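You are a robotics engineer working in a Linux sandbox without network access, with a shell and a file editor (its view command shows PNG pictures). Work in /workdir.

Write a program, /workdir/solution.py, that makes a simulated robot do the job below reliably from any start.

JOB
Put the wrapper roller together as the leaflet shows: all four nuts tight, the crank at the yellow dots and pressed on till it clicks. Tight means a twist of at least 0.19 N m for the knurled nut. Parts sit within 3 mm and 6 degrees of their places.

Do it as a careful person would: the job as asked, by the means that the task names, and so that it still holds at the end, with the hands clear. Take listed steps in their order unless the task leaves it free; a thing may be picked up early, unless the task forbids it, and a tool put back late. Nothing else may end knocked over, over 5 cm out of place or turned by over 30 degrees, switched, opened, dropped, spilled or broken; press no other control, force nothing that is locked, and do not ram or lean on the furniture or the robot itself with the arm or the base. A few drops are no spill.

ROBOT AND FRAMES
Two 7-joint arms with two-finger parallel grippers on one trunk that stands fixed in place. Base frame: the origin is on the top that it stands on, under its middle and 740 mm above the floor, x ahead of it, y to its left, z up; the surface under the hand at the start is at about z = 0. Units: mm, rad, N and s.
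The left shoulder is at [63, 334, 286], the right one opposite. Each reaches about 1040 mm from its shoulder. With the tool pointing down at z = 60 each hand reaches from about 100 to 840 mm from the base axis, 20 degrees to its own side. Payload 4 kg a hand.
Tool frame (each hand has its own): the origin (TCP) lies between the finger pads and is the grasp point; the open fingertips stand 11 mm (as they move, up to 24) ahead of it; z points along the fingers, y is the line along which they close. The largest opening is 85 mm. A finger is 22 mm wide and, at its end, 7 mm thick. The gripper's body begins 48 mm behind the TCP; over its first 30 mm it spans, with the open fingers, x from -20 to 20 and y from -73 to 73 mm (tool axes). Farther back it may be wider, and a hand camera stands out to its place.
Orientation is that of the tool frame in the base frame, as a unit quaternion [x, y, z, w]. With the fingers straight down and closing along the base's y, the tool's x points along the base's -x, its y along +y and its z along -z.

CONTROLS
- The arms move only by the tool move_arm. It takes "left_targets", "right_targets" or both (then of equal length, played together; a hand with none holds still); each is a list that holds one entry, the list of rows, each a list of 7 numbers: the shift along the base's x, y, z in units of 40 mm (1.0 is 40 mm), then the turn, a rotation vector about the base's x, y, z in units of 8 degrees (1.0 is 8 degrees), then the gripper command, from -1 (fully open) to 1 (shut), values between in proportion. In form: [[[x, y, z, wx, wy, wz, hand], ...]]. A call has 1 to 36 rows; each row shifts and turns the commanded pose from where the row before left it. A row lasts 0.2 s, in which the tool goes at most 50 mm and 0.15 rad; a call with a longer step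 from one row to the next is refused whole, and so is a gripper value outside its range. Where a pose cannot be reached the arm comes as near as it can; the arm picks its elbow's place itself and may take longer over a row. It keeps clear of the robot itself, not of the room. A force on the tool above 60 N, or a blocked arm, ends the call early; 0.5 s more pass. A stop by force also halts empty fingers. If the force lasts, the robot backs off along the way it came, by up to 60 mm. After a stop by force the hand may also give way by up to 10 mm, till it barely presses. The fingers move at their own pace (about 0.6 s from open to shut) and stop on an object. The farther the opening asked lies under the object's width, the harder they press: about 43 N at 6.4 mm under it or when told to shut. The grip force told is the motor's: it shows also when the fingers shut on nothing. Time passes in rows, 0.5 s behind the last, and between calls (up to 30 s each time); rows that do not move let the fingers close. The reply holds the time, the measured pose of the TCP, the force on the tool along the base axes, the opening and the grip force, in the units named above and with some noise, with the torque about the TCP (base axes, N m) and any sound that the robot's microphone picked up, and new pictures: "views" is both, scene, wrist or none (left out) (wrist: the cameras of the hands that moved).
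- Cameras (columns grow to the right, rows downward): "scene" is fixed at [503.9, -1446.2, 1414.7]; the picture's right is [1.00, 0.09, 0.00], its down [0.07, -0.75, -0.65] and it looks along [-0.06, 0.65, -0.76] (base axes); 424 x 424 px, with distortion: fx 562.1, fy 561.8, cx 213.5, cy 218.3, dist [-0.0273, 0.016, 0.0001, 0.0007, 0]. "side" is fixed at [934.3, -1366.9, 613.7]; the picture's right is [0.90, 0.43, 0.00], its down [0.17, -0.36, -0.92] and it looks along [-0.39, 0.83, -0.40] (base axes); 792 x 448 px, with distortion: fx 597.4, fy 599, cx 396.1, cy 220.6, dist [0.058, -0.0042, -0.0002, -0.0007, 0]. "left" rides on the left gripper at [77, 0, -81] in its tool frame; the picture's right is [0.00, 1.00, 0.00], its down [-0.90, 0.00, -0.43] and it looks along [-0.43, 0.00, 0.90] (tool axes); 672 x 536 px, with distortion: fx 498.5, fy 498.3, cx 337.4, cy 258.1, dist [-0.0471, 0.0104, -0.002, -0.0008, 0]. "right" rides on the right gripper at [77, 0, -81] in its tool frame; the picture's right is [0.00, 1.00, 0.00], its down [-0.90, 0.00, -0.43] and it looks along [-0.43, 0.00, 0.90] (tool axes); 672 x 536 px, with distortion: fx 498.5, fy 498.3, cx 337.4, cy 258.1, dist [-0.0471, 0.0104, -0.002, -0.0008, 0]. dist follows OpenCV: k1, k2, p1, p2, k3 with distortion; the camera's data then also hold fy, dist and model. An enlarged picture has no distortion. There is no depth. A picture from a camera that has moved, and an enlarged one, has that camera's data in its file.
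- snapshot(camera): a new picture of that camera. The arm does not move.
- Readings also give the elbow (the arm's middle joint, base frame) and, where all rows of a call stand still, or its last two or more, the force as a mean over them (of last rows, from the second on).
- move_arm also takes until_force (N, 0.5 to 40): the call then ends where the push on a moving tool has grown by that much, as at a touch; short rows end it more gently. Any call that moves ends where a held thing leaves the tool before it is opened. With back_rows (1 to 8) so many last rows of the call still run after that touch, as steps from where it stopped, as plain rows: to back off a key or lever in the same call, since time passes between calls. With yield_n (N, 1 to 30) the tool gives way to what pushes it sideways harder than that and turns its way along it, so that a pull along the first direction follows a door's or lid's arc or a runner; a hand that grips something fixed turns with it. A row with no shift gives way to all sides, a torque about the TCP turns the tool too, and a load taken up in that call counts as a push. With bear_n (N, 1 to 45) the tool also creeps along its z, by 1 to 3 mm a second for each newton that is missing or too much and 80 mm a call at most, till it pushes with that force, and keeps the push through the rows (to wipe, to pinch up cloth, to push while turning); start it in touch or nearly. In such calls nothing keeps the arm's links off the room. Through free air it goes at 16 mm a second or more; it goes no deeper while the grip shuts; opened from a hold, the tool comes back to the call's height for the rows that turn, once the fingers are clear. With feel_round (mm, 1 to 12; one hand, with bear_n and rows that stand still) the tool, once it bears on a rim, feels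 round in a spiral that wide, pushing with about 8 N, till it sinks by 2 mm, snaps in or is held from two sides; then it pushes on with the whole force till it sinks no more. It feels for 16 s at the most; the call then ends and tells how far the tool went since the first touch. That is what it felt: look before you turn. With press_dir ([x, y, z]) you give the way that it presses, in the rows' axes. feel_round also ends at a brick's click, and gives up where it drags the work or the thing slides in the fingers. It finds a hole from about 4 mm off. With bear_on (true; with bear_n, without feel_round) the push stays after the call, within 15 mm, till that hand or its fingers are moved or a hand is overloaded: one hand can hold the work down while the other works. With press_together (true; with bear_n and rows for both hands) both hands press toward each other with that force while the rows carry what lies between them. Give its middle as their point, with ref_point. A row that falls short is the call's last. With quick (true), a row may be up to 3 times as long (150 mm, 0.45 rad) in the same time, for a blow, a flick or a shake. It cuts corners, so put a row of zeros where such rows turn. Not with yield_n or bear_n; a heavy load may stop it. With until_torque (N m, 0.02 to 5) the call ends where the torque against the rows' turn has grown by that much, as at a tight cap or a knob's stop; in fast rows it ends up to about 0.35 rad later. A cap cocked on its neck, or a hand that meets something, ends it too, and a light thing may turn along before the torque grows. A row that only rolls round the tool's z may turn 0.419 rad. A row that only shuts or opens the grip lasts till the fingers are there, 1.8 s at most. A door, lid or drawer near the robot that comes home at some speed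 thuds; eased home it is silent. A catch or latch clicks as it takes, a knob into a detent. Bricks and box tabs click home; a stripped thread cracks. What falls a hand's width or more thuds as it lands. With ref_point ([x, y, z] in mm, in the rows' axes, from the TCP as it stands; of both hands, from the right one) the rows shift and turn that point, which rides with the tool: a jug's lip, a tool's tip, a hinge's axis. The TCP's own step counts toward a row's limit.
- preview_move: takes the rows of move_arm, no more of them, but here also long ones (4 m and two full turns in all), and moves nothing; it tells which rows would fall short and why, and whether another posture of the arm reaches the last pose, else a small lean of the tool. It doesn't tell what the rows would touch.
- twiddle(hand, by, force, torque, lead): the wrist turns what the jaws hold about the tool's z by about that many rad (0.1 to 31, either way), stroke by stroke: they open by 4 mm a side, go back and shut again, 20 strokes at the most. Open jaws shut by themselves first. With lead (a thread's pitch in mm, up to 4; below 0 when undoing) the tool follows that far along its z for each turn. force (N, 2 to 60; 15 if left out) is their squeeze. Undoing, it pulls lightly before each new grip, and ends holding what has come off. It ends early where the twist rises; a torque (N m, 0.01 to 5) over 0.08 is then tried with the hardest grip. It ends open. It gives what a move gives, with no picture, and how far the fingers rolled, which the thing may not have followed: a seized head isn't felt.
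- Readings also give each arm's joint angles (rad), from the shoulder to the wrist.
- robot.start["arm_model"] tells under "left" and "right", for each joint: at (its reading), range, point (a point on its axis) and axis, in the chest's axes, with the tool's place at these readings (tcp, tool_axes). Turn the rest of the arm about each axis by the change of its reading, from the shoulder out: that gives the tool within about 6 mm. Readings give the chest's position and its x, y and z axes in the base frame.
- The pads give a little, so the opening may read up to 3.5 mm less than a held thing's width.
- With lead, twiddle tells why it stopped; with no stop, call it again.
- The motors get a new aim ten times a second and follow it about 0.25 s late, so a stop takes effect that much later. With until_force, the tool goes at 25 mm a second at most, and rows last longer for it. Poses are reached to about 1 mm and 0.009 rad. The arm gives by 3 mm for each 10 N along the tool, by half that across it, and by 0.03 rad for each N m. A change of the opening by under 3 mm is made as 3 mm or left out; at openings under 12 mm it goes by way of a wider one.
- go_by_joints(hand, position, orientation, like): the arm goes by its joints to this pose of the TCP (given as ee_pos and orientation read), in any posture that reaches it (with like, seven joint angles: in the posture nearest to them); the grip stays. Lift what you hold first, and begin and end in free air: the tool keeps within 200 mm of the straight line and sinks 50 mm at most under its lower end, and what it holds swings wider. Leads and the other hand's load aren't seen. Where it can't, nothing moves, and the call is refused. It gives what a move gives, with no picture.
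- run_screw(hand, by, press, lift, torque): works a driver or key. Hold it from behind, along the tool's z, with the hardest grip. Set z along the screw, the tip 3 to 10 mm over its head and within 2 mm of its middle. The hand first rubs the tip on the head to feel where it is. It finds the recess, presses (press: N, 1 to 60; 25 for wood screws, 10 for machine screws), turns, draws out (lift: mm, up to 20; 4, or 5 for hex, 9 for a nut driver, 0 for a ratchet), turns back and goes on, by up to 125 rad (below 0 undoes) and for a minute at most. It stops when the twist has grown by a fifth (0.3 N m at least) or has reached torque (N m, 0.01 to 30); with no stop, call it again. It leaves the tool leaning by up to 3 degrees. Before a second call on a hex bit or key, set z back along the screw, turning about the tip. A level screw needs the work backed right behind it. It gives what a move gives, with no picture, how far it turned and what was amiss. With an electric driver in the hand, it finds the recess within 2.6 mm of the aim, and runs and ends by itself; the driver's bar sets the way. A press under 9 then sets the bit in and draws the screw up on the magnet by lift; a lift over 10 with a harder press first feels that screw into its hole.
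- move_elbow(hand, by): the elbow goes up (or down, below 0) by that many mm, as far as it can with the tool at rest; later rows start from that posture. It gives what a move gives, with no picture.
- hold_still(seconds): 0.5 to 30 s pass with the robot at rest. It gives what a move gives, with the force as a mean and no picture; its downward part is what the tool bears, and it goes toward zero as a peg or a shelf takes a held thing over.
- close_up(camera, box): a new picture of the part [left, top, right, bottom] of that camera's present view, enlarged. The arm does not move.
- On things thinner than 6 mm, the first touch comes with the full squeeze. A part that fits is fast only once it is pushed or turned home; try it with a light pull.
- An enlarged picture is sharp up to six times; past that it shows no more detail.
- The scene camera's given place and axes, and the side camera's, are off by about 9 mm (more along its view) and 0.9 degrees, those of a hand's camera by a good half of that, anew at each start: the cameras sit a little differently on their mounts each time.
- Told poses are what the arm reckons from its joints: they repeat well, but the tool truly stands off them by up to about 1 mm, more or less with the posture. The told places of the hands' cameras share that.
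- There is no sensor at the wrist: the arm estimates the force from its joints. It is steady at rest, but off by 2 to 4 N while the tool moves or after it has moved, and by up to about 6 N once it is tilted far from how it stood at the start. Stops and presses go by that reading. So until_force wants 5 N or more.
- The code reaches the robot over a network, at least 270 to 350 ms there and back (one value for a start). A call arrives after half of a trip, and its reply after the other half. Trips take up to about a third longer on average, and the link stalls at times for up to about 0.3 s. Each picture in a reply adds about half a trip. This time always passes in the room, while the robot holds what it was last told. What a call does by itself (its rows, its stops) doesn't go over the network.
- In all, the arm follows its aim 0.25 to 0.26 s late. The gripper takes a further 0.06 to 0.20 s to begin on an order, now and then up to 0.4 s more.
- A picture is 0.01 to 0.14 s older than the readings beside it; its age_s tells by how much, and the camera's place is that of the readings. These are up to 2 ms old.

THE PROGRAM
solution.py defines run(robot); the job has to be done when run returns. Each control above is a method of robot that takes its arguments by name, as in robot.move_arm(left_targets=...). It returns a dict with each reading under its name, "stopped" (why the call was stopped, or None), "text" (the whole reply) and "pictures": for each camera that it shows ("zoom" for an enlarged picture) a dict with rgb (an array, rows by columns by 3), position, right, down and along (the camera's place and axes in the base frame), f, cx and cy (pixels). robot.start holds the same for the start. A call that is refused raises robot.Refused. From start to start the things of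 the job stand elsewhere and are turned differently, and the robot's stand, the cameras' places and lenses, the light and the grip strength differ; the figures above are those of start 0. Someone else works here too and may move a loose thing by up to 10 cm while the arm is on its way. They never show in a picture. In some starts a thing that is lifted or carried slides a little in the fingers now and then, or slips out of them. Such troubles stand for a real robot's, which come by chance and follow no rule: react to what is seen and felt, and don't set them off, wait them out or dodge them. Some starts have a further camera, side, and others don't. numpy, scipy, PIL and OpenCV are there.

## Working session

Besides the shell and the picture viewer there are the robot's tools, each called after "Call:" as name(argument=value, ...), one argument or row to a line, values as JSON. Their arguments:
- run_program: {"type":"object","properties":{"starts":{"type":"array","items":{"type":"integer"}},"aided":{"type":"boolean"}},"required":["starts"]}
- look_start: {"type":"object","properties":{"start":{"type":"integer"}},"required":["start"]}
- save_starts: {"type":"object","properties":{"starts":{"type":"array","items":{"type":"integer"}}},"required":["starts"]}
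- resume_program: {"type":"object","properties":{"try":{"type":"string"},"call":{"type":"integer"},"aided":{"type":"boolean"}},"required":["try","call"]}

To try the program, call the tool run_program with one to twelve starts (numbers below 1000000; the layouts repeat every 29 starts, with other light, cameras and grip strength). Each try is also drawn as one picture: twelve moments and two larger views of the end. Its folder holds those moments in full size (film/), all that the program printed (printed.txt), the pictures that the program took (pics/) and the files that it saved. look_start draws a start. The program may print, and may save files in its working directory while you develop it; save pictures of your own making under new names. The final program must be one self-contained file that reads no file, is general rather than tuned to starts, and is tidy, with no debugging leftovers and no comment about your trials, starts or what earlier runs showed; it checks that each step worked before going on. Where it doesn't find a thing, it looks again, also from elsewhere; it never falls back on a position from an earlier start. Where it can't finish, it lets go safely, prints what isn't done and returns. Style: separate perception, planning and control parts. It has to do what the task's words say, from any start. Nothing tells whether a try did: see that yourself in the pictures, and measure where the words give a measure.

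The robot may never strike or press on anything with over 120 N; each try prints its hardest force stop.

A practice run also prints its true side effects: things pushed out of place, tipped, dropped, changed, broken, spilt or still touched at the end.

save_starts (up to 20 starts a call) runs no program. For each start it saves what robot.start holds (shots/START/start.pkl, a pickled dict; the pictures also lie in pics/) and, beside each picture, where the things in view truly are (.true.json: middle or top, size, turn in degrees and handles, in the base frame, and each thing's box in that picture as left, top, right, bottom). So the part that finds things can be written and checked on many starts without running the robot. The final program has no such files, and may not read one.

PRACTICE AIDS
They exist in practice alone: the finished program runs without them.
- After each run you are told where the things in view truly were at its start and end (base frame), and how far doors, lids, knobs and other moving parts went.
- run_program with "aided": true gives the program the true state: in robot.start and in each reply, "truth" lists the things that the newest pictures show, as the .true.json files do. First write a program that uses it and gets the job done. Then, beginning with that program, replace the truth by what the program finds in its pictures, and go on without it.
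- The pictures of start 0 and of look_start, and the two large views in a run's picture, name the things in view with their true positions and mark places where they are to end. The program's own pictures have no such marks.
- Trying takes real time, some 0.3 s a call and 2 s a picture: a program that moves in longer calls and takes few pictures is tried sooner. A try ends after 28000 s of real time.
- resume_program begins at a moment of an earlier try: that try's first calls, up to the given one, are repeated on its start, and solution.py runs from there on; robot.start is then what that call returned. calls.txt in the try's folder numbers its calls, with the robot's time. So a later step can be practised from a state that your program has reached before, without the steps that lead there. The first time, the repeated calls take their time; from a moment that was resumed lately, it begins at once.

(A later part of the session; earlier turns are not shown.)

```bash
cd /workdir && cat src/e_planning.py
```

```text
# ======================================================================================
# PLANNING: what the arm can reach, and along which way
# ======================================================================================

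def tool_pose(position, facing, lean=0.0):
    """The tool with its camera facing a compass direction; a lean above 0 points the fingers that way too."""
    return pose(position) @ spin(Z, facing) @ spin(Y, -lean) @ TOOL_DOWN


class Kinematics:
    """One arm's joints, from the model that the robot tells."""

    def __init__(self, start, side):
        model = start["arm_model"][side]
        chest = pose(start["chest position"], np.array(start["chest axes"], float).T)
        self.at, self.limits = np.array(model["at"]), np.array(model["range"])
        self.points = place(chest, model["point"])
        self.axes = unit(np.array(model["axis"]) @ chest[:3, :3].T)
        self.tool = chest @ pose(model["tcp"], Rotation.from_matrix(np.array(model["tool_axes"]).T).as_matrix())
        self.shoulder = np.r_[self.points[0, :2], self.points[1, 2]]
        self.upper_arm, self.forearm = norm(self.points[3] - self.points[1]), norm(self.points[5] - self.points[3])
        self.hand_length = norm(self.tool[:3, 3] - self.points[5])
        self.spans = [np.sqrt(self.upper_arm ** 2 + self.forearm ** 2 + 2 * self.upper_arm * self.forearm * np.cos(bend))
                      for bend in self.limits[3, ::-1]]

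    def wrist(self, tool):
        return tool[:3, 3] - self.hand_length * tool[:3, 2]

    def slack(self, tool):
        """How far the wrist is from the nearest and the farthest that it can be from the shoulder."""
        span = norm(self.wrist(tool) - self.shoulder)
        return min(span - self.spans[0], self.spans[1] - span)

    def droop(self, tool):
        """The upper arm's angle from the upright with the elbow on top; about 0 the arm loses its way."""
        offset = self.wrist(tool) - self.shoulder
        span = norm(offset)
        cosine = (self.upper_arm ** 2 + span ** 2 - self.forearm ** 2) / (2 * self.upper_arm * span)
        return np.arccos(offset[2] / span) - np.arccos(np.clip(cosine, -1, 1))

    def bends(self, tool):
        """The last three joints' angles with the elbow on top; of the last, only its size."""
        offset, droop = self.wrist(tool) - self.shoulder, self.droop(tool)
        forearm = unit(offset - self.upper_arm * np.r_[np.sin(droop) * unit(offset[:2]), np.cos(droop)])
        side, hinge = unit(np.cross(Z, offset)), unit(np.cross(forearm, tool[:3, 2]))
        return np.arccos(np.clip([side @ hinge, forearm @ tool[:3, 2], -tool[:3, 1] @ hinge], -1, 1))

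    def forward(self, joints):
        """The tool's pose, and each joint's point and axis."""
        carried, points, axes = np.eye(4), [], []
        for point, axis, turn in zip(self.points, self.axes, joints - self.at):
            points.append(place(carried, point))
            axes.append(carried[:3, :3] @ axis)
            turned = spin(axis, turn)
            turned[:3, 3] = point - turned[:3, :3] @ point
            carried = carried @ turned
        return carried @ self.tool, np.array(points), np.array(axes)

    def solve(self, tool, seed, margin=0.04):
        """Joint angles near a seed that reach a pose, or None."""
        joints = np.array(seed, float)
        for _ in range(60):
            now, points, axes = self.forward(joints)
            error = np.r_[tool[:3, 3] - now[:3, 3], 300 * rotation_between(now, tool)]
            if norm(error) < 1:
                return joints
            jacobian = np.c_[np.cross(axes, now[:3, 3] - points), 300 * axes].T
            step = jacobian.T @ np.linalg.solve(jacobian @ jacobian.T + 100 * np.eye(6), error)
            joints = np.clip(joints + step * min(1, 0.4 / np.abs(step).max()), *(self.limits + (margin, -margin)).T)
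        return None

    def posture(self, tool):
        """A posture for a pose with the elbow up and the joints far from their ends, or None."""
        if self.slack(tool) < 0:
            return None
        bearing = np.arctan2(*(self.wrist(tool) - self.shoulder)[1::-1]) * np.sign(self.axes[0, 2])
        found = [self.solve(tool, [bearing, 0.6, 0, 1.5, roll, 1.0, twist])
                 for roll, twist in ((0, 0), (0, -2), (0, 2), (-1.3, 0), (1.3, 0))]
        found = [joints for joints in found if joints is not None]
        return min(found, key=lambda joints: norm(joints[[2, 2, 4, 6]])) if found else None

    def polar(self, tool):
        """A pose as seen from the shoulder: bearing, radius, height, lean (two numbers) and twist."""
        x, y, z = tool[:3, 3] - self.shoulder * (1, 1, 0)
        local = spin(Z, -np.arctan2(y, x)) @ tool @ TOOL_DOWN
        lean = unit(np.cross(Z, local[:3, 2])) * np.arccos(np.clip(local[2, 2], -1, 1))
        twist = heading(pose(turn=-lean) @ local) % (2 * np.pi)
        return np.array([np.arctan2(y, x), np.hypot(x, y), z, lean[0], lean[1], twist])

    def from_polar(self, values):
        bearing, radius, z, lean_x, lean_y, twist = values
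        return (pose(self.shoulder * (1, 1, 0)) @ spin(Z, bearing) @ pose((radius, 0, z), (lean_x, lean_y, 0))
                @ spin(Z, twist) @ TOOL_DOWN)

    def swings(self, start, goal):
        """Ways from pose to pose round the shoulder; the first ones keep the last joint off its end."""
        a, b = self.polar(start), self.polar(goal)
        other = b - np.r_[np.zeros(5), 2 * np.pi * np.sign(b[5] - a[5])]
        for end in (b, other):
            middle = (a + end) / 2
            for via in (middle, np.r_[end[0], a[1], middle[2:]], np.r_[a[0], end[1], middle[2:]],
                        np.r_[np.clip(middle[0], -0.8, 0.8), 330, middle[2:]]):
                path = []
                for first, last in ((a, via), (via, end)):
                    count = int(np.ceil(max(np.abs((last - first) / (0.2, 100, 100, 0.3, 0.3, 0.6)).max(), 1)))
                    path += [self.from_polar(first + (last - first) * k / count) for k in range(1, count + 1)]
                yield path

    def within_reach(self, tool, spare=12.0):
        """A pose, drawn toward the shoulder or pushed off it, and its lean eased, as far as the arm needs."""
        for _ in range(6):
            offset = self.wrist(tool) - self.shoulder
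            span = np.clip(norm(offset), self.spans[0] + spare, self.spans[1] - spare)
            radius = np.sqrt(max(span ** 2 - offset[2] ** 2, 0))
            tool = pose(np.r_[unit(offset[:2]) * radius - offset[:2], 0]) @ tool
            excess = self.bends(tool)[1] - self.limits[5, 1] + 0.07
            if excess < 0:
                break
            tool = nudged(tool, np.r_[0, 0, 0, -(0.6 * excess + 0.01) * unit(np.cross(Z, offset))], tool[:3, 3])
        return tool

    def effort(self, tool):
        """A cost for holding a pose, which grows as a joint nears its end or the arm loses its way; infinite out of reach."""
        slack = self.slack(tool)
        if slack < 6:
            return np.inf
        roll, bend, twist = self.bends(tool)
        if bend > self.limits[5, 1] - 0.1:
            return np.inf
        strains = [1.5 * (twist - 130 * DEG) / (50 * DEG), 0.5 * (1 - slack / 40), 2 * (0.15 - self.droop(tool)),
                   2 * (bend - 1.75), 3 * (0.35 - bend), 0.7 * (roll - 1.2)]
        return sum(max(strain, 0) for strain in strains)


def between(a, b, share):
    return pose(a[:3, 3] + share * (b[:3, 3] - a[:3, 3]), share * rotation_between(a, b)) @ pose(turn=a[:3, :3])


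def subdivided(path, stride=35.0):
    """The poses along a path after its first, at most a stride apart."""
    poses = []
    for a, b in zip(path, path[1:]):
        count = int(np.ceil(max(norm(b[:3, 3] - a[:3, 3]), 150 * norm(rotation_between(a, b)), 1) / stride))
        poses += [between(a, b, k / count) for k in range(1, count + 1)]
    return poses


def backed(tool, distance):
    return tool @ pose(-distance * Z)


def over_nut(nut, tool):
    """The tool upright on a nut, facing as it does."""
    return tool_pose(nut[:3, 3] + (2 + tip_reach(25)) * Z, heading(tool @ spin(Z, -np.pi / 2)) + np.pi / 2)


def hand_at(tool, opening):
    return Body(hand_shape(int(min(round(opening), FULL_OPENING))), tool)


def clearance(mover, bodies):
    return min([mover.gap_to(body) for body in bodies] + [30.0])


@dataclass
class World:
    """What is known to stand where."""
    room: list
    plate: Body = None
    loose: list = field(default_factory=list)
    fitted: dict = field(default_factory=dict)
    mirages: list = field(default_factory=list)

    def loose_but(self, *without):
        return [body for body in self.loose if body not in without]

    def bodies(self, *without):
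        known = self.room + [self.plate] + self.loose + list(self.fitted.values())
        return [body for body in known if body is not None and body not in without]

    def missing(self, *without):
        """The kinds of which fewer are known than the steps need."""
        known = [body.kind for body in self.bodies(*without)]
        return [kind for kind in PARTS if known.count(kind) < sum(step.kind == kind for step in STEPS)]

    def on_bench(self, point):
        x, y, _ = place(inverse(self.plate.pose), point).T
        return (np.abs(x) < 560) & (np.abs(y) < 400)

    def on_plate(self, body):
        return body.corners[:, 2].max() > PLATE_TOP and body.gap_to(self.plate) < 2 or any(
            body.gap_to(other) < 2 for other in self.fitted.values())

    def is_mirage(self, body):
        """Whether a part was twice believed to lie just there, and did not."""
        return sum(norm(body.centre - spot) < 6 for spot in self.mirages) > 1

    def spots(self, pitch):
        """Points on the table about the plate, with nothing known on them."""
        spots = place(self.plate.pose, [(x, y, 0) for x in np.arange(-510, 511, pitch) for y in np.arange(-360, 361, pitch)])
        return spots[np.min([body.distance(spots + 5 * Z) for body in self.bodies()], 0) > 8]


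@dataclass
class Grasp:
    """The tool's pose in a part's frame, the part's width there and the opening to come with."""
    tool: np.ndarray
    width: float
    opening: float
    cost: float


@dataclass
class Release:
    """A way to let a part go over the table: with one direction on top and from some height, to fall to a rest."""
    top: np.ndarray
    height: float
    rest: np.ndarray
    cost: float


def releases(kind, grasp):
    """For each rest that a grasp can give a part, the release that comes nearest to it."""
    shape, back = PARTS[kind].shape, -grasp.tool[:3, 2]
    hand, tilts = hand_at(grasp.tool, grasp.width + 10).corners, np.arange(0, 90, 3)[:, None] * DEG
    for rest in PARTS[kind].rests:
        tops = unit(np.cos(tilts) * rest + np.sin(tilts) * unit(back - rest * (back @ rest)))
        bottom = (shape.corners @ tops.T).min(0)
        height = np.maximum(bottom + 1.5 - (hand @ tops.T).min(0), 0)
        fall = tops @ shape.skin.mean(0) - bottom
        for i in np.flatnonzero((tops @ back > 0.45) & (height < 4))[:1]:
            past_balance = np.all(np.diff(fall[:i + 5 + int(height[i])]) > 0)
            if i == 0 or past_balance and grasp.width < 45 and fall[i] < fall[0] + 22:
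                lean = np.arccos(min(tops[i] @ back, 1))
                yield Release(tops[i], height[i], rest, (fall[i] - fall[0]) / 1.5 + height[i] / 4 + 2 * lean ** 2)


class Planner:
    """Chooses viewpoints, grasps, places to put things and the ways between them."""

    LEANS = np.array([0, -10, 10, -20, 20, -32, 32, -45, 45, -58]) * DEG
    TRAVEL_HEIGHT = ROD_TOP + 18

    def __init__(self, kinematics, world):
        self.kinematics, self.world = kinematics, world
        self.failed = []

    def effort(self, tool):
        """A cost for working at a pose; it grows with each failure there."""
        alike = sum(norm(tool[:3, 3] - other[:3, 3]) < 9 and norm(rotation_between(tool, other)) < 7 * DEG
                    for other in self.failed)
        return self.kinematics.effort(tool) + 2.0 * alike

    def viewpoints(self, mount, target, distance, facing, best_lean):
        """Tool poses from which the camera sees a point, first those that face and lean most nearly as asked."""
        found = []
        for way, lean, stretch in itertools.product(np.arange(0, 360, 20) * DEG, np.array([-22, -10, 2, 14, 26]) * DEG,
                                                    (1, 0.8)):
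            tool = tool_pose((0, 0, 0), way, lean)
            tool[:3, 3] = target - place(tool @ mount, (0, 0, distance * stretch))
            cost = abs(lean - best_lean) + 3 * (1 - stretch) + 0.25 * abs(wrap(way - facing)) + self.kinematics.effort(tool)
            if np.isfinite(cost) and self.kinematics.slack(tool) > 20 and tool[2, 3] > self.TRAVEL_HEIGHT + 15 \
                    and abs(self.kinematics.polar(tool)[0]) < 1.5:
                found.append((cost, len(found), tool))
        for _, _, tool in sorted(found):
            eye, bodies = place(tool, mount[:3, 3]), self.world.bodies()
            near = [body for body in bodies if body.distance(target[None])[0] > 5]
            if not any(body.hides(eye, target[None], 3)[0] for body in near) and self.room_for(tool, 85, bodies) > 25:
                yield tool

    @staticmethod
    def room_for(tool, opening, bodies, load=None):
        """The least gap between the hand with its load and some bodies; below 0 if the hand meets the table."""
        hand = hand_at(tool, opening)
        if hand.corners[:, 2].min() < 0.8:
            return -1.0
        return min([clearance(hand, bodies)] + ([clearance(load.at(tool @ load.pose), bodies)] if load else []))

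    def headroom(self, tool, opening, load):
        """How far a pose lies below the height to travel at: over everything, or with a load just over what is near."""
        hand = hand_at(tool, opening)
        if load is None:
            return max(self.TRAVEL_HEIGHT - hand.corners[:, 2].min(), 0)
        points = np.vstack([place(tool, hand.shape.skin), place(tool @ load.pose, load.shape.skin)])
        floor = np.full(len(points), 10.0)
        for body in self.world.bodies():
            top = body.corners[:, 2].max()
            if top < 2 * ROD_TOP and norm((body.centre - tool[:3, 3])[:2]) < body.shape.radius + 300:
                over = (points[:, :2] @ body.outline[:, :2].T + body.outline[:, 2]).max(1) < 18
                floor[over] = np.maximum(floor[over], top)
        return (floor + 15 - points[:, 2]).max()

    def routes(self, start, goal, opening, load):
        """Ways from pose to pose, up, across and down, that keep clear of all known bodies."""
        bodies, within_reach = self.world.bodies(), self.kinematics.within_reach

        def free(path, most):
            needed = min([most] + [self.room_for(tool, opening, bodies, load) - 2 for tool in (path[0], path[-1])])
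            return all(self.room_for(tool, opening, bodies, load) >= needed for tool in subdivided(path))

        for extra in (0, 70, 180):
            first, last = (within_reach(pose((max(self.headroom(tool, opening, load), 0) + extra) * Z) @ tool)
                           for tool in (start, goal))
            if free([start, first], 8) and free([last, goal], 8):
                for swing in self.kinematics.swings(first, last):
                    tools = [first] + [within_reach(tool) for tool in (subdivided([first] + swing, 40) if load else swing)]
                    heights = np.array([tool[2, 3] + self.headroom(tool, opening, load) + extra * bool(load) for tool in tools])
                    heights = np.r_[first[2, 3], maximum_filter1d(heights, 3 if load else 1)[1:-1], last[2, 3]]
                    heights = np.minimum(np.maximum.accumulate(heights), np.maximum.accumulate(heights[::-1])[::-1])
                    path = [within_reach(pose((height - tool[2, 3]) * Z) @ tool) for tool, height in zip(tools, heights)]
                    if free(path, 12):
                        yield path + [goal]

    def aloft(self, tool, opening, load):
        """A pose, raised till the hand and its load can swing over everything."""
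        movers = [hand_at(tool, opening)] + ([load.at(tool @ load.pose)] if load else [])
        bottom = min(body.corners[:, 2].min() for body in movers)
        return self.kinematics.within_reach(pose(max(self.TRAVEL_HEIGHT + 70 - bottom, 0) * Z) @ tool)

    def home(self):
        """A pose in which the arm is at ease, pointing down over the table."""
        shoulder, middle = self.kinematics.shoulder, self.world.plate.centre if self.world.plate else 380 * X - 300 * Y
        bearing = np.arctan2(*(middle - shoulder)[1::-1])
        return tool_pose((*(shoulder[:2] + 400 * unit((middle - shoulder)[:2])), 340), bearing + np.pi)

    def hops(self, joints, goal, opening, load):
        """Good postures, over a pose or else at home, into which the arm can swing by its joints."""
        arm, bodies = self.kinematics, self.world.bodies()
        for tool in (self.aloft(goal, opening, load), self.home()):
            posture = arm.posture(tool)
            if posture is not None:
                rooms = [self.room_for(arm.forward(joints + share * (posture - joints))[0], opening, bodies, load)
                         for share in np.linspace(0, 1, 25)]
                if min(rooms) > min(15, rooms[0] - 3):
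                    yield posture

    def carries(self, body, grasp, goal):
        """Whether there is a way for a part from where it lies to a pose."""
        start, load = self.way_out(body, body.pose @ grasp.tool)[-1], body.at(inverse(grasp.tool))
        planner = Planner(self.kinematics, replace(self.world, loose=self.world.loose_but(body)))
        return next(planner.routes(start, goal @ grasp.tool, grasp.width, load), None) is not None

    def holds(self, body):
        """All grasps from above of a part as it lies, whatever the arm's reach and whatever stands round it."""
        skin, floor = place(body.pose, body.shape.skin), body.corners[:, 2].min() + 2
        for lean, pinch, side in itertools.product(self.LEANS, PARTS[body.kind].pinches, (-1, 1)):
            axis = body.pose[:3, :3] @ pinch.axis
            slant = np.arcsin(np.clip(axis[2], -1, 1))
            if abs(slant) < 40 * DEG:
                askew = pose(place(body.pose, pinch.point), -slant * unit(np.cross(Z, axis)))
                edge = 9 * np.clip(lean / (40 * DEG), -1, 1)
                tool = tool_pose(((11 - abs(edge)) * abs(np.sin(lean)) - pinch.depth) * Z,
                                 np.arctan2(axis[1], axis[0]) + side * np.pi / 2, lean)
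                tool = askew @ tool @ pose((-edge, 0, -tip_reach(pinch.width)))
                lack = floor - Body(finger_shape(round(pinch.width)), tool).corners[:, 2].min() + 6 * abs(slant)
                tool[:3, 3] += askew[:3, 2] * max(lack, 0) / np.cos(slant)
                x, y, z = place(inverse(tool), skin).T
                y = y[(np.abs(x) < 10) & (z < tip_reach(pinch.width) - 1) & (np.abs(y) < pinch.width / 2 + 4)]
                if len(y) and min(y.max(), -y.min()) > pinch.width / 2 - 3 and np.ptp(y) < pinch.width + 1.5:
                    yield Grasp(inverse(body.pose) @ tool, pinch.width, pinch.width, pinch.cost + 2.5 * abs(lean))

    def grasps(self, body):
        """The grasps of a part that the arm can reach, the easiest first."""
        found = [replace(grasp, cost=grasp.cost + self.effort(body.pose @ grasp.tool)) for grasp in self.holds(body)]
        return sorted((grasp for grasp in found if np.isfinite(grasp.cost)), key=lambda grasp: grasp.cost)

    @staticmethod
    def way_out(body, tool):
        """How a gripped part is lifted: off the table along the fingers, off anything else straight up."""
        if body.corners[:, 2].min() > 5:
            return [pose(height * Z) @ tool for height in (6, 28)]
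        return [pose(6 * Z) @ backed(tool, distance) for distance in (0, 22)]

    def usable(self, body, grasp, others):
        """The grasp with the opening that leaves most room to go in and out, or None if there is no room."""
        tool = body.pose @ grasp.tool
        load = body.at(inverse(grasp.tool))
        for play, needed in ((20, 8), (14, 4), (9, 2)):
            opening = min(grasp.width + play, FULL_OPENING)
            room = min(self.room_for(backed(tool, distance), opening, others) for distance in (0, 30, 65))
            if room >= needed and hand_at(tool, opening).gap_to(body) > 0.5:
                out = self.way_out(body, tool)[-1]
                carried = min(clearance(load.at(pose(rise * Z) @ out @ load.pose), others) for rise in (0, 25))
                if carried > min(2, clearance(body, others) - 1) and self.room_for(out, grasp.width, others) > 0:
                    return Grasp(grasp.tool, grasp.width, opening, grasp.cost + (20 - play) / 20)
        return None

    def fitting(self, step, grasp, others):
        """With a grasp, the best of a part's poses for letting it go at its seat: (cost, its turn) or None."""
        found = []
        for turn in PARTS[step.kind].turns:
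            tool = self.world.plate.pose @ step.seat @ step.release @ turn @ grasp.tool
            way = self.world.plate.pose[:3, :3] @ step.way
            stages = [pose(way * share * (step.entry + 5)) @ tool for share in (0, 0.3, 0.6, 1)]
            lean = np.arccos(np.clip(-tool[2, 2], -1, 1))
            cost = max(map(self.effort, stages))
            if step.kind == "nut":
                cost = max(cost, self.kinematics.effort(over_nut(self.world.plate.pose @ step.seat, tool)))
            if lean < 36 * DEG and np.isfinite(cost):
                found.append((cost, len(found), turn, stages))
        for cost, _, turn, stages in sorted(found):
            room = min(self.room_for(tool, grasp.width + 5, others) for tool in stages)
            if room > 0.5:
                return cost + 0.5 * max(0, 1 - room / 5), turn
        return None

    def over_seat(self, step, turn):
        """The pose that a part is carried to before it goes down to its seat."""
        plate = self.world.plate.pose
        there = plate @ pose((step.entry + 12) * np.array(step.way)) @ step.seat @ step.release @ turn
        return pose(max(ROD_TOP + 15 - place(there, PARTS[step.kind].shape.corners)[:, 2].min(), 0) * Z) @ there

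    def direct(self, body, step, others):
        """The best grasp that takes an upright part straight to its seat: (cost, grasp) or None."""
        best, trials = None, 4
        for grasp in self.grasps(body) if tilt_of(body) < 30 * DEG else []:
            if not trials or best and grasp.cost >= best[0]:
                break
            fit = self.fitting(step, grasp, others)
            grasp = fit and self.usable(body, grasp, others)
            if grasp and (not best or grasp.cost + fit[0] < best[0]):
                if self.carries(body, grasp, self.over_seat(step, fit[1])):
                    best = grasp.cost + fit[0], grasp
                else:
                    trials -= 1
        return best

    def serves(self, step):
        """Whether the arm can do a step at all, given a part that lies well."""
        part = resting(step.kind, PARTS[step.kind].rests[0], np.zeros(3), 0)
        others = self.world.bodies(*self.world.loose)
        fits = (self.fitting(step, grasp, others) for grasp in self.holds(part))
        return any(fit and fit[0] < 3 for fit in fits)

    def free_spots(self, body, taker):
        """Roomy spots on the table within easy reach of this arm and of the taker, the best first."""
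        world, size = self.world, body.shape.radius
        spots = world.spots(35)
        room = np.min([other.distance(spots + 10 * Z) for other in world.bodies(body)], 0) - size
        elbow_room = np.min([other.distance(spots + height * Z) for other in world.room for height in (100, 250)], 0)
        strain = np.max([np.abs(norm((spots - p.kinematics.shoulder)[:, :2]) - 440) for p in (self, taker)], 0) / 200
        cost = (strain + strain ** 4 + norm(spots - body.centre) / 400 - np.minimum(room, 50) / 25
                - np.minimum(elbow_room, 200) / 100)
        x, y, _ = place(inverse(world.plate.pose), spots).T
        safe = (room > min(8, 30 - 0.6 * size)) & (elbow_room > 90) & (np.abs(x) + size < 385) & (y - size > -250) & (y < 200)
        spots = spots[safe][np.argsort(cost[safe])]
        while len(spots):
            yield spots[0]
            spots = spots[norm(spots - spots[0]) > 55]

    def shelf(self, body, grasp, release, taker, handy):
        """Where to let a part go so that it comes to lie handy: (the part at rest, its pose on release) or None."""
        others, trials = self.world.bodies(body), 5
        for spot in itertools.islice(self.free_spots(body, taker), 10):
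            options = [pose(release.height * Z) @ resting(body.kind, release.top, spot, yaw).pose
                       for yaw in np.arange(0, 360, 30) * DEG]
            for there in sorted(options, key=lambda option: self.effort(option @ grasp.tool))[:8:2]:
                tool = there @ grasp.tool
                room = min(self.room_for(backed(tool, distance), grasp.width + 10, others) for distance in (0, 25, 50))
                if trials and self.effort(tool) < 0.6 and min(room, clearance(body.at(there), others)) > 8:
                    turn = upward(there[:3, :3] @ release.rest) @ there @ inverse(upward(release.rest))
                    put = resting(body.kind, release.rest, spot, heading(turn))
                    if handy(put) and self.carries(body, grasp, backed(tool, 35) @ inverse(grasp.tool)):
                        return put, there
                    trials -= 1
        return None

    def regrasps(self, body, others):
        """The grasps of a part with their releases: (its tier afterwards, grasp, release), the most upright first."""
        options = [(PARTS[body.kind].tier(release.rest), grasp.cost + release.cost, grasp, release)
                   for grasp in self.grasps(body) for release in releases(body.kind, grasp)]
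        options.sort(key=lambda option: option[:2])
        for tier, alike in itertools.groupby(options, lambda option: option[0]):
            usable = ((tier, self.usable(body, grasp, others), release) for _, _, grasp, release in alike)
            yield from itertools.islice((option for option in usable if option[1]), 5)

    def goes_on(self, body, step, others):
        """Whether the arm can take a part to its seat, or else set it down more upright."""
        tier = PARTS[body.kind].tier(body.pose[2, :3])
        if tier == 0:
            return self.direct(body, step, others) is not None
        return next(self.regrasps(body, others), [tier])[0] < tier

    def relay(self, body, step, taker):
        """How to set a part down so that a taker gets on with a step (if any): (grasp, how to put it down) or None."""
        others = self.world.bodies(body)
        for _, grasp, release in self.regrasps(body, others):
            put = self.shelf(body, grasp, release, taker, lambda put: step is None or taker.goes_on(put, step, others))
            if put:
                return grasp, put
        return None

    def blockers(self, body):
        """The loose neighbours that keep a part from being gripped, first those that alone do so."""
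        def grippable(*without):
            return any(self.usable(body, grasp, self.world.bodies(body, *without)) for grasp in self.grasps(body))

        near = [other for other in self.world.loose_but(body) if other.gap_to(body, 80) < 80]
        if grippable() or not grippable(*near):
            return []
        return sorted(near, key=lambda other: (not grippable(other), other.gap_to(body, 80)))
```

```bash
cd /workdir && cat src/f_control.py
```

```text
# ======================================================================================
# CONTROL: moving one arm and its gripper
# ======================================================================================

class Setback(Exception):
    """A step did not work out; it may be tried again."""


class Lost(Setback):
    """A part is not where it was thought to be; it should lie near a spot, and may have fallen there."""

    def __init__(self, message, kind, spot, fallen=True):
        super().__init__(message)
        self.kind, self.spot, self.fallen = kind, spot * (1, 1, 0), fallen


class Arm:
    """One arm: what it last read, where it was told to be, and its moves."""

    def __init__(self, robot, side):
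        self.robot, self.side = robot, side
        self.reading = robot.start
        self.kinematics = Kinematics(robot.start, side)
        self.aim = self.tool
        self.command = -1.0
        self.heard = ""

    def _call(self, control, **arguments):
        self.reading = getattr(self.robot, control)(**arguments)
        self.heard += str(self.reading.get("heard") or "")
        if self.reading.get("heard"): log("   HEARD", self.reading["heard"])
        return self.reading["stopped"]

    def read(self, name):
        return np.array(self.reading[f"{self.side}_{name}"], float)

    @property
    def tool(self):
        return pose(self.read("ee_pos"), Rotation.from_quat(self.read("orientation")).as_matrix())

    @property
    def gap(self):
        return float(self.read("finger_gap"))

    def _rows(self, path, stride=np.inf, turn=np.inf, sink=np.inf):
        """Rows that shift and turn by no more than is given; down among the things, they sink less."""
        rows = []
        for a, b in zip([self.aim] + path, path):
            shift, rotation = b[:3, 3] - a[:3, 3], rotation_between(a, b)
            descent = min(a[2, 3], 2 * ROD_TOP) - b[2, 3]
            count = int(np.ceil(max(1, norm(shift) / stride, norm(rotation) / turn, descent / sink)))
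            rows += [[*(shift / count / 40).tolist(), *(rotation / count / (8 * DEG)).tolist(), self.command]] * count
        return rows

    def _play(self, rows, **options):
        return self._call("move_arm", **{f"{self.side}_targets": [rows]}, **options)

    def _stay(self, count, **options):
        return self._play([[0.0] * 6 + [self.command]] * count, **options)

    def reaches(self, path):
        """Whether the robot says that it can follow a path from where it is."""
        try:
            reply = self.robot.preview_move(**{f"{self.side}_targets": [self._rows(path)]})
        except self.robot.Refused:
            return False
        if "fall short" in reply["text"]: log("   preview", reply["text"][:300])
        return "fall short" not in reply["text"]

    def follow(self, path, stride=44.0, **options):
        """Go through some poses; gives the reason if it was stopped."""
        rows, stopped = self._rows(path, stride, 0.14, 12), None
        for first in range(0, len(rows), 36):
            stopped = stopped or self._play(rows[first:first + 36], **options)
        self.aim = path[-1]
        if stopped: log("   stopped", stopped)
        if stopped or norm(self.tool[:3, 3] - self.aim[:3, 3]) > 5:
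            self.rest()
            self.aim = self.tool
        return stopped

    def rest(self, seconds=0.5):
        self._call("hold_still", seconds=seconds)

    def settle(self, goal):
        """Creep up on a pose nearby until the readings agree with it."""
        self.follow([nudged(self.aim, pose_error(self.tool, goal), self.aim[:3, 3])] * 3, 8)
        for _ in range(3):
            error = pose_error(self.tool, goal)
            if norm(error[:2]) < 0.45 and abs(error[2]) < 0.7 and norm(error[3:]) < 0.4 * DEG:
                break
            self.follow([nudged(self.aim, 0.7 * error, self.aim[:3, 3])] * 3, 8)

    def feel(self, way, width, force=8):
        """Bear on a rim and feel round for the opening."""
        self._stay(2, bear_n=force, feel_round=width, press_dir=way.tolist())
        log("   feel", self.reading["stopped"])
        self.rest()
        self.aim = self.tool

    def bear(self, way, force):
        """Push along a way with a force."""
        self._stay(3, bear_n=force, press_dir=way.tolist())
        self.rest()
        self.aim = self.tool

    def open_to(self, opening):
        self.command = float(np.clip(1 - 2 * opening / FULL_OPENING, -1, 1))
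        self._stay(1)

    def screw(self, angle, torque):
        """Turn a nut down, stroke by stroke; gives how far the fingers rolled and why they stopped."""
        stopped = self._call("twiddle", hand=self.side, by=angle, force=15, torque=torque, lead=THREAD_PITCH)
        self.aim = self.tool
        return float(self.reading.get("fingers rolled", 0)), stopped or ""

    def straighten(self):
        """Raise the elbow if it has sagged to one side; the tool stays where it is."""
        arm = self.kinematics
        sag = arm.shoulder[2] + arm.upper_arm * np.cos(arm.droop(self.aim)) - self.read("elbow")[2]
        if sag > 30:
            before = self.read("joint angles"), self.tool
            self._call("move_elbow", hand=self.side, by=float(sag))
            log("   elbow", sag, before[0], self.read("joint angles"), pose_error(before[1], self.tool)[:3], self.reading["stopped"])

    @property
    def flipped(self):
        """Whether the arm reaches over its own back, where its first joints come to their ends."""
        return self.read("joint angles")[1] < 0 < self.kinematics.droop(self.aim) - 0.1

    def take_posture(self, joints):
        """Go by the joints into a posture; gives whether it got there."""
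        goal = self.kinematics.forward(joints)[0]
        try:
            stopped = self._call("go_by_joints", hand=self.side, position=goal[:3, 3].tolist(), like=joints.tolist(),
                                 orientation=Rotation.from_matrix(goal[:3, :3]).as_quat().tolist())
        except self.robot.Refused as refusal:
            log("   refused", refusal)
            return False
        self.aim = self.tool
        return not stopped
```

```bash
cd /workdir && cat src/a_geometry.py src/b_models.py
```

```text
import functools
import itertools
from dataclasses import dataclass, field, replace

import cv2
import numpy as np
from scipy.ndimage import maximum_filter1d
from scipy.optimize import least_squares
from scipy.spatial import ConvexHull
from scipy.spatial.transform import Rotation

# ======================================================================================
# GEOMETRY: poses are 4 x 4 matrices, lengths are mm, angles are rad
# ======================================================================================

X, Y, Z = np.eye(3)
DEG = np.pi / 180


def log(*words):
    pass


def pose(position=(0, 0, 0), turn=(0, 0, 0)):
    """The pose with this origin and this rotation (a rotation vector or a matrix)."""
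    turn = np.asarray(turn, float)
    result = np.eye(4)
    result[:3, :3] = turn if turn.ndim == 2 else cv2.Rodrigues(turn)[0]
    result[:3, 3] = position
    return result


def spin(axis, angle):
    return pose(turn=np.asarray(axis, float) * angle)


def inverse(a):
    return pose(-a[:3, :3].T @ a[:3, 3], a[:3, :3].T)


def place(a, points):
    return np.asarray(points, float) @ a[:3, :3].T + a[:3, 3]


def rotation_between(a, b):
    """The rotation vector, in the base's axes, that turns pose a into pose b."""
    return Rotation.from_matrix(b[:3, :3] @ a[:3, :3].T).as_rotvec()


def pose_error(a, b):
    """The shift and the turn that take pose a to pose b."""
    return np.r_[b[:3, 3] - a[:3, 3], rotation_between(a, b)]


def heading(a):
    return np.arctan2(a[1, 0], a[0, 0])


def wrap(angle):
    return (angle + np.pi) % (2 * np.pi) - np.pi


def norm(v):
    return np.linalg.norm(v, axis=-1)


def unit(v):
    v = np.asarray(v, float)
    return v / np.maximum(norm(v), 1e-12)[..., None]


def nudged(a, step, about):
    """Pose a, turned by step[3:] about a point and shifted by step[:3]."""
    return pose(about + step[:3], step[3:]) @ pose(-about) @ a


def across(axis):
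    """Two unit vectors at right angles to an axis and to each other."""
    first = unit(np.cross(axis, Z if abs(axis[2]) < 0.9 else Y))
    return first, np.cross(axis, first)


def circle(centre, axis, radius, count):
    """Points on a circle, and its direction at each."""
    first, second = across(axis)
    angle = np.arange(count)[:, None] * 2 * np.pi / count
    return (centre + radius * (np.cos(angle) * first + np.sin(angle) * second),
            np.cos(angle) * second - np.sin(angle) * first)


def box(xs, ys, zs):
    return np.array(list(itertools.product(xs, ys, zs)), float)


def prism(xs, profile):
    """A convex (y, z) profile drawn out along x."""
    return np.array([(x, y, z) for x in xs for y, z in profile], float)


def mirrored(corners, axis):
    return [corners, corners * (1 - 2 * axis)]


class Shape:
    """A rigid thing made of convex blocks and cylinders, with the edges that a camera may see.

    A cylinder is (one end, the other end, radius); a ring is a drawn circle (centre, axis, radius).
    """

    def __init__(self, blocks=(), cylinders=(), rings=(), pitch=1.5):
        self.cylinders = [(np.array(a, float), np.array(b, float), r) for a, b, r in cylinders]
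        self.pitch = pitch
        self.pieces = list(blocks) + [
            np.vstack([circle(end, unit(b - a), r, 16)[0] for end in (a, b)]) for a, b, r in self.cylinders]
        faces = [np.unique(ConvexHull(piece).equations.round(6), axis=0) for piece in self.pieces]
        self.planes = np.tile([0, 0, 0, -1.0], (len(faces), max(map(len, faces)), 1))
        for planes, face in zip(self.planes, faces):
            planes[:len(face)] = face
        self.corners = np.vstack(self.pieces)
        self.centre = (self.corners.min(0) + self.corners.max(0)) / 2
        self.radius = norm(self.corners - self.centre).max()
        self.middles = np.array([piece.mean(0) for piece in self.pieces])
        self.radii = np.array([norm(piece - piece.mean(0)).max() for piece in self.pieces])
        lines = [line for piece, face in zip(blocks, faces) for line in self._creases(piece, face)]
        lines += [circle(np.array(c, float), axis, r, max(12, int(2 * np.pi * r / pitch))) for c, axis, r in rings]
        self.points = np.vstack([p for p, _ in lines] + [np.zeros((0, 3))])
        self.directions = np.vstack([d for _, d in lines] + [np.zeros((0, 3))])

    def _samples(self, a, b):
        count = max(1, int(norm(b - a) / self.pitch))
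        share = (np.arange(count)[:, None] + 0.5) / count
        return a + share * (b - a), np.tile(unit(b - a), (count, 1))

    def _creases(self, piece, face):
        """Samples of a block's edges, without those that lie flat against another block."""
        touching = np.abs(piece @ face[:, :3].T + face[:, 3]) < 1e-3
        for i, j in itertools.combinations(range(len(piece)), 2):
            if np.sum(touching[i] & touching[j]) >= 2:
                points, directions = self._samples(piece[i], piece[j])
                probes = circle(np.zeros(3), directions[0], 0.1, 25)[0]
                filled = (self.distance((points[:, None] + probes).reshape(-1, 3)) < 0).reshape(-1, 25).sum(1)
                keep = (np.abs(filled - 12.5) > 1.2) & (filled < 23)
                yield points[keep], directions[keep]

    def skin(self):
        """Points spread over the surface, for tests of clearance."""
        spacing, layers = np.clip(2.5 * self.pitch, 4, 14), []
        for piece in self.pieces:
            for a, b, c in piece[ConvexHull(piece).simplices]:
                count = int(max(norm(b - a), norm(c - a), norm(c - b)) / spacing) + 1
                i, j = np.array([(i, j) for i in range(count + 1) for j in range(count + 1 - i)]).T[..., None] / count
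                layers.append(a + i * (b - a) + j * (c - a))
        points = np.vstack([self.corners] + layers)
        return points[np.unique(np.round(points / (0.7 * spacing)), axis=0, return_index=True)[1]]

    def distance(self, points):
        """A lower bound of how far points lie outside; below 0 inside."""
        return (self.planes[..., :3] @ points.T + self.planes[..., 3:]).max(1).min(0)

    def hides(self, eye, points, margin=-0.15):
        """Which points the shape, grown by a margin, hides from an eye."""
        normals = self.planes[..., :3]
        height = normals @ eye + self.planes[..., 3] - margin * norm(normals)
        rate = normals @ (points - eye).T
        rate[np.abs(rate) < 1e-9] = 1e-9
        crossing = -height[..., None] / rate
        enter = np.where(rate < 0, crossing, 0).max(1)
        leave = np.where(rate > 0, crossing, 1).min(1)
        return (enter < np.minimum(leave, 1)).any(0)

    def edges(self, eye):
        """The edge samples that an eye sees, with the flanks of the cylinders: (points, directions)."""
        lines = [(self.points, self.directions)]
        for a, b, radius in self.cylinders:
            axis = unit(b - a)
            toward = eye - a - axis * ((eye - a) @ axis)
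            cosine = radius / max(norm(toward), 1.01 * radius)
            for side in (-1, 1):
                out = radius * (cosine * unit(toward) + side * np.sqrt(1 - cosine ** 2) * np.cross(axis, unit(toward)))
                lines.append(self._samples(a + out, b + out))
        points, directions = np.vstack([p for p, _ in lines]), np.vstack([d for _, d in lines])
        seen = ~self.hides(eye, points)
        return points[seen], directions[seen]


# ======================================================================================
# MODELS: the parts, the plate and the robot
# A part's x runs along the rollers and its z up when it is in its place. The plate's
# x points to the yellow dots, and its origin lies on the table under its middle.
# ======================================================================================

PLATE_TOP = 14.0
FRAME_X, ROD_Y, ROD_TOP = 85.0, 30.0, 130.0
PEG_X, PEG_Y, PEG_TOP = 40.0, 55.0, 26.0
DOTS = np.array([(FRAME_X, -62, PLATE_TOP), (FRAME_X, 62, PLATE_TOP)])
FRAME_HEIGHT, SLOT_FLOOR = 88.5, 22.0
BLOCK_HEIGHT, BLOCK_AXIS = 33.0, 25.6
BAR_HEIGHT, NUT_HEIGHT = 12.0, 14.0
THREAD_LENGTH, THREAD_PITCH = 6.0, 1.0
RAMP_LOW, RAMP_HIGH = 35.0, 58.0
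SHAFT_END, HUB_DEPTH, CRANK_THROW = 120.0, 14.0, 44.0
CRADLE_AXIS, CRADLE_PITCH = 29.0, 70.0


def plate_shape():
    rods = [(x, y) for x in (-FRAME_X, FRAME_X) for y in (-ROD_Y, ROD_Y)]
    pegs = [(x, y) for x in (-PEG_X, PEG_X) for y in (-PEG_Y, PEG_Y)]
    return Shape([box((-102.6, 102.6), (-79.6, 79.6), (2, PLATE_TOP))],
                 [((*p, PLATE_TOP), (*p, ROD_TOP - 1), 2.9) for p in rods]
                 + [((*p, PLATE_TOP), (*p, PEG_TOP - 1), 4.1) for p in pegs],
                 [(dot, Z, 8.0) for dot in DOTS] + [((*p, PEG_TOP), Z, 3.0) for p in pegs]
                 + [((*p, ROD_TOP), Z, 1.95) for p in rods], pitch=2.5)


def frame_shape():
    post = prism((-9, 9), [(12.5, 0), (41, 0), (41, FRAME_HEIGHT), (14.5, FRAME_HEIGHT), (12.5, FRAME_HEIGHT - 3)])
    return Shape(mirrored(post, Y) + [box((-9, 9), (-12.5, 12.5), (0, SLOT_FLOOR))],
                 rings=[((0, y, FRAME_HEIGHT), Z, 4.0) for y in (-ROD_Y, ROD_Y)])


def block_shape():
    cheek = prism((-13, 13), [(5.4, 0), (12, 0), (12, BLOCK_HEIGHT), (7.4, BLOCK_HEIGHT), (5.4, BLOCK_HEIGHT - 3)])
    flanges = [f for pair in mirrored(box((9.75, 13), (12, 16.5), (0, BLOCK_HEIGHT)), Y) for f in mirrored(pair, X)]
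    return Shape(mirrored(cheek, Y) + flanges + [box((-13, 13), (-5.4, 5.4), (0, BLOCK_AXIS - 5))], pitch=1.2)


def bar_shape():
    return Shape([box((-9, 9), (-41, 41), (0, BAR_HEIGHT))],
                 rings=[((0, y, z), Z, 4.0) for y in (-ROD_Y, ROD_Y) for z in (0, BAR_HEIGHT)])


def nut_shape():
    """A knurled disc on a collar."""
    return Shape(cylinders=[((0, 0, 4), (0, 0, NUT_HEIGHT - 0.3), 12.5), ((0, 0, 0), (0, 0, 4), 7)],
                 rings=[((0, 0, z), Z, r) for z, r in ((NUT_HEIGHT, 12.5), (NUT_HEIGHT, 4.15), (4, 12.8), (0, 7), (0, 4.15))],
                 pitch=0.8)


def ramp_shape():
    return Shape([prism((-66, 66), [(-20, 0), (20, 0), (20, RAMP_HIGH), (-20, RAMP_LOW)])], pitch=2)


def roller_shape(end):
    """A roller about its axis; its gear is at -x."""
    return Shape(cylinders=[(-69 * X, 69 * X, 16), (-100 * X, (end - 1) * X, 5), (-109 * X, -100 * X, 16.5)],
                 rings=[(x * X, X, r) for x, r in ((-69.3, 16), (69.3, 16), (end, 4), (-100, 16.5), (-109, 16.5))])


def crank_shape():
    """The crank as it hangs, about the mouth of its hub."""
    low = -CRANK_THROW * Z
    return Shape([box((17, 22), (-9, 9), (-CRANK_THROW, 0))],
                 [(0 * X, 22 * X, 10), (low + 17 * X, low + 22 * X, 10), (low + 24 * X, low + 60.5 * X, 10)],
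                 [(0 * X, X, 10), (0 * X, X, 5.5), (22 * X, X, 10), (low + 17 * X, X, 10), (low + 24 * X, X, 10),
                  (low + 60.5 * X, X, 10), (low + 62.5 * X, X, 8)], pitch=1.2)


def cradle_shape():
    """The rollers' cradle, about the table point midway between them."""
    half = CRADLE_PITCH / 2
    walls = [box((79.5, 91), (-half - 24.5, half + 24.5), (8, CRADLE_AXIS - 5))]
    walls += [box((79.5, 91), ys, (CRADLE_AXIS - 5, 32))
              for ys in ((-half - 24.5, -half - 6.2), (6.2 - half, half - 6.2), (half + 6.2, half + 24.5))]
    return Shape([box((-100, 100), (-half - 24.5, half + 24.5), (0, 8))] + [w for p in walls for w in mirrored(p, X)],
                 pitch=2.5)


PLATE, CRADLE = plate_shape(), cradle_shape()
SLAB = Shape(PLATE.pieces[:1], pitch=10)
GEAR = Shape(cylinders=[(-109 * X, -100 * X, 16.5)])
LEAFLET = Shape([prism((-210, 210), [(0, 0), (165, 286), (165, 0)])], pitch=4)
WALL = Shape([box((-900, 900), (165, 300), (0, 900))], pitch=100)
CRADLE_Y, LEAFLET_Y = 165.0, 255.0


@dataclass
class Pinch:
    """Where a part may be gripped: the jaws close along an axis and reach down past a point by some depth."""
    point: tuple
    axis: np.ndarray
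    width: float
    depth: float
    cost: float = 0.0


@dataclass
class Part:
    """A kind of part.

    It is sought by patches of its paint, of about this size and up to spread mm from its mark (or else its
    middle), and is taken as found with these shares of its edges and of its paint. It can be fitted after
    each of its turns. Its tiers are the directions that may be upward as it lies: first as it is laid out,
    then by how often it has to be gripped anew to get there. A round part has a spindle.
    """
    shape: Shape
    paint: str
    patch: float
    spread: float
    proof: tuple
    turns: list
    tiers: list
    pinches: list
    spindle: np.ndarray = None
    mark: np.ndarray = None

    def __post_init__(self):
        self.mark = self.shape.centre if self.mark is None else self.mark
        self.rests = [up for tier in self.tiers for up in tier]

    def tier(self, up):
        """The tier of the rest that comes nearest to having a direction upward."""
        return int(np.argmax([max(np.dot(tier, up)) for tier in self.tiers]))


def roller_part(end, paint):
    return Part(roller_shape(end), paint, 12, 16, (0.5, 0), NO_TURN, [[Z]],
                [Pinch((x, 0, 0), Y, 32, 9, abs(x) / 50) for x in (0, -20, 20)], X, -104.5 * X)


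NO_TURN, HALF_TURN = [np.eye(4)], [np.eye(4), spin(Z, np.pi)]
ALL_SIDES = [[Z], [X, Y, -Y, -X], [-Z]]
RIM = [spin(Z, angle * DEG)[:3, 0] for angle in range(0, 360, 30)]
RAMP_SLOPE = unit([0, RAMP_LOW - RAMP_HIGH, 40])
PARTS = {
    "frame": Part(frame_shape(), "red", 36, 30, (0.65, 0.3), HALF_TURN, ALL_SIDES,
                  [Pinch((0, y, z), axis, width, 15, cost) for y in (-26.75, 26.75) for z, axis, width, cost in
                   ((72, X, 18, 0), (72, Y, 28.5, 0.6), (16, X, 18, 1), (50, Y, 28.5, 1.2))]
                  + [Pinch((0, 0, SLOT_FLOOR / 2), Z, SLOT_FLOOR, 7, 1.2)]),
    "block": Part(block_shape(), "brass", 16, 14, (0.55, 0.15), HALF_TURN, ALL_SIDES,
                  [Pinch((0, 0, BLOCK_HEIGHT / 2), axis, width, 1.5, cost)
                   for axis, width, cost in ((X, 26, 0), (Y, 33, 1), (Z, BLOCK_HEIGHT, 1.5))]),
    "bar": Part(bar_shape(), "black", 18, 35, (0.66, 0.15),
                HALF_TURN + [pose(BAR_HEIGHT * Z, np.pi * Y) @ turn for turn in HALF_TURN], [[Z, -Z], [X, -X]],
                [Pinch((0, y, 6), X, 18, 4) for y in (-30, 0, 30)]
                + [Pinch((0, y, 6), Z, BAR_HEIGHT, 1, abs(y) / 50) for y in (-25, 0, 25)]),
    "nut": Part(nut_shape(), "hole", 4.5, 7, (0.64, 0.02), [spin(Z, a * DEG) for a in range(0, 360, 30)],
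                [[Z], RIM, [-Z]],
                [Pinch((0, 0, 9), axis, 25, 7) for axis in RIM[:6]] + [Pinch((0, 0, 9), Y, 25, 2, 0.5)], Z, 9 * Z),
    "ramp": Part(ramp_shape(), "wood", 44, 50, (0.72, 0.6), NO_TURN, [[Z], [X, -X], [Y, -Y, -RAMP_SLOPE]],
                 [Pinch((x, 0, RAMP_LOW), Y, 40, 7, abs(x) / 50) for x in (0, -20, 20)]
                 + [Pinch((x, y, z), axis, width, 0, 1.5 + abs(x) / 100) for x in (0, -25, 25, -45, 45) for y, z, axis, width in
                    ((0, 18, Y, 40), (16, 27.5, Z, 55), (0, RAMP_HIGH / 2, Z, RAMP_HIGH))]),
    "drive roller": roller_part(SHAFT_END, "brass"),
    "pressure roller": roller_part(100, "blue"),
    "crank": Part(crank_shape(), "black", 18, 16, (0.58, 0.25), [spin(X, -np.pi / 2), spin(X, np.pi / 2)], [[Y, -Y]],
                  [Pinch((35, 0, -CRANK_THROW), Z, 20, 8), Pinch((50, 0, -CRANK_THROW), Y, 20, 8),
                   Pinch((50, 0, -CRANK_THROW), Z, 20, 8, 1.5)],
                  mark=np.array([42, 0, -CRANK_THROW])),
}


@dataclass(eq=False)
class Step:
    """One part going to its seat on the plate.

    It comes from one way, and meets its guides (earlier steps, or else the plate) at entry mm from
    where it is let go; that is its seat, shifted by the release.
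    """
    name: str
    kind: str
    seat: np.ndarray
    entry: float
    guides: tuple = ()
    way: tuple = (0, 0, 1)
    release: np.ndarray = field(default_factory=pose)


def leaflet_steps():
    """The steps in the leaflet's order."""
    ends = {"plain": -FRAME_X, "dotted": FRAME_X}
    frame_top = PLATE_TOP + FRAME_HEIGHT
    bar_top = frame_top + BAR_HEIGHT
    steps = [Step(f"{end} frame", "frame", pose((x, 0, PLATE_TOP)), ROD_TOP - PLATE_TOP) for end, x in ends.items()]
    for level, roller, z in (("lower", "drive roller", PLATE_TOP + SLOT_FLOOR),
                             ("upper", "pressure roller", PLATE_TOP + SLOT_FLOOR + BLOCK_HEIGHT)):
        blocks = [Step(f"{level} {end} block", "block", pose((x, 0, z)), frame_top - z, (f"{end} frame",))
                  for end, x in ends.items()]
        steps += blocks + [Step(roller, roller, pose((0, 0, z + BLOCK_AXIS)), BLOCK_HEIGHT - BLOCK_AXIS + 16.5,
                                tuple(block.name for block in blocks))]
    steps += [Step(f"{end} bar", "bar", pose((x, 0, frame_top)), ROD_TOP - frame_top) for end, x in ends.items()]
    steps += [Step(f"{end} {side} nut", "nut", pose((x, y, bar_top)), ROD_TOP - bar_top - THREAD_LENGTH,
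                   release=pose(THREAD_LENGTH * Z))
              for end, x in ends.items() for side, y in (("front", -ROD_Y), ("back", ROD_Y))]
    steps += [Step(f"{side} ramp", "ramp", pose((0, y, PLATE_TOP)) @ spin(Z, turn), 7,
                   release=pose((0, 0, 8), 10 * DEG * X))
              for side, y, turn in (("front", -PEG_Y, 0), ("back", PEG_Y, np.pi))]
    hub = pose((SHAFT_END - HUB_DEPTH, 0, PLATE_TOP + SLOT_FLOOR + BLOCK_AXIS))
    return steps + [Step("crank", "crank", hub, HUB_DEPTH + 2, ("drive roller",), (1, 0, 0))]


STEPS = leaflet_steps()

TOOL_DOWN = pose(turn=np.diag([-1.0, 1, -1]))
FULL_OPENING = 85.0
OPEN_PADS = Shape([pad for ys in ((42.5, 43.9), (44.15, 49.5))
                   for pad in mirrored(box((-10.3, 11.7), ys, (-26.9, 10.6)), Y)], pitch=0.7)


def tip_reach(opening):
    """How far the fingertips stand ahead of the TCP."""
    return np.sqrt(57.5 ** 2 - (opening / 2 - 5.7) ** 2) - 33.0


@functools.cache
def finger_shape(opening):
    """The fingers and their linkages in the tool frame, at an opening in whole mm."""
    face, tip = opening / 2, tip_reach(opening)
    knuckle = 62 + 11 * np.sqrt(opening / FULL_OPENING)
    finger = [box((-11, 11), (face, face + 7.5), (tip - 38, tip)),
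              box((-11, 11), (face + 7.5, face + 13.5), (tip - 40, tip - 5)),
              prism((-19.5, 19.5), [(face + 1.5, tip - 41), (face + 13, tip - 39), (20, -80), (7, -78)]),
              prism((-13.5, 13.5), [(face + 13, tip - 38), (face + 28, tip - 44), (face + 32, tip - 51),
                                    (knuckle, -73), (knuckle, -92), (30, -92)])]
    return Shape([piece for part in finger for piece in mirrored(part, Y)], pitch=12)


@functools.cache
def hand_shape(opening):
    """The whole gripper with its camera and the wrist."""
    body = [box((-20, 20), (-22, 22), (-80, -50)), box((-26, 26), (-44, 44), (-120, -75)),
            box((35, 97), (-14, 14), (-125, -76)), box((-60, -35), (-16, 16), (-122, -78)),
            box((25, 74), (-49, 49), (-170, -132))]
    return Shape(finger_shape(opening).pieces + body, [(-92 * Z, -145 * Z, 39), (-145 * Z, -355 * Z, 48)], pitch=12)


def stand_shape(shoulders):
    """The robot's fixed parts: the post in its middle, the arms' columns and the room about their shoulders."""
    return Shape([box((-108, 70), (-30, 30), (80, 122))],
                 [((0, 0, 0), (0, 0, 85), 53), ((-4, 0, 110), (-200, 0, 820), 23)]
                 + [((x, y, 0), (x, y, z), 50) for x, y, z in shoulders]
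                 + [((x, y, z - 30), (x, y, z + 200), 75) for x, y, z in shoulders], pitch=12)
```

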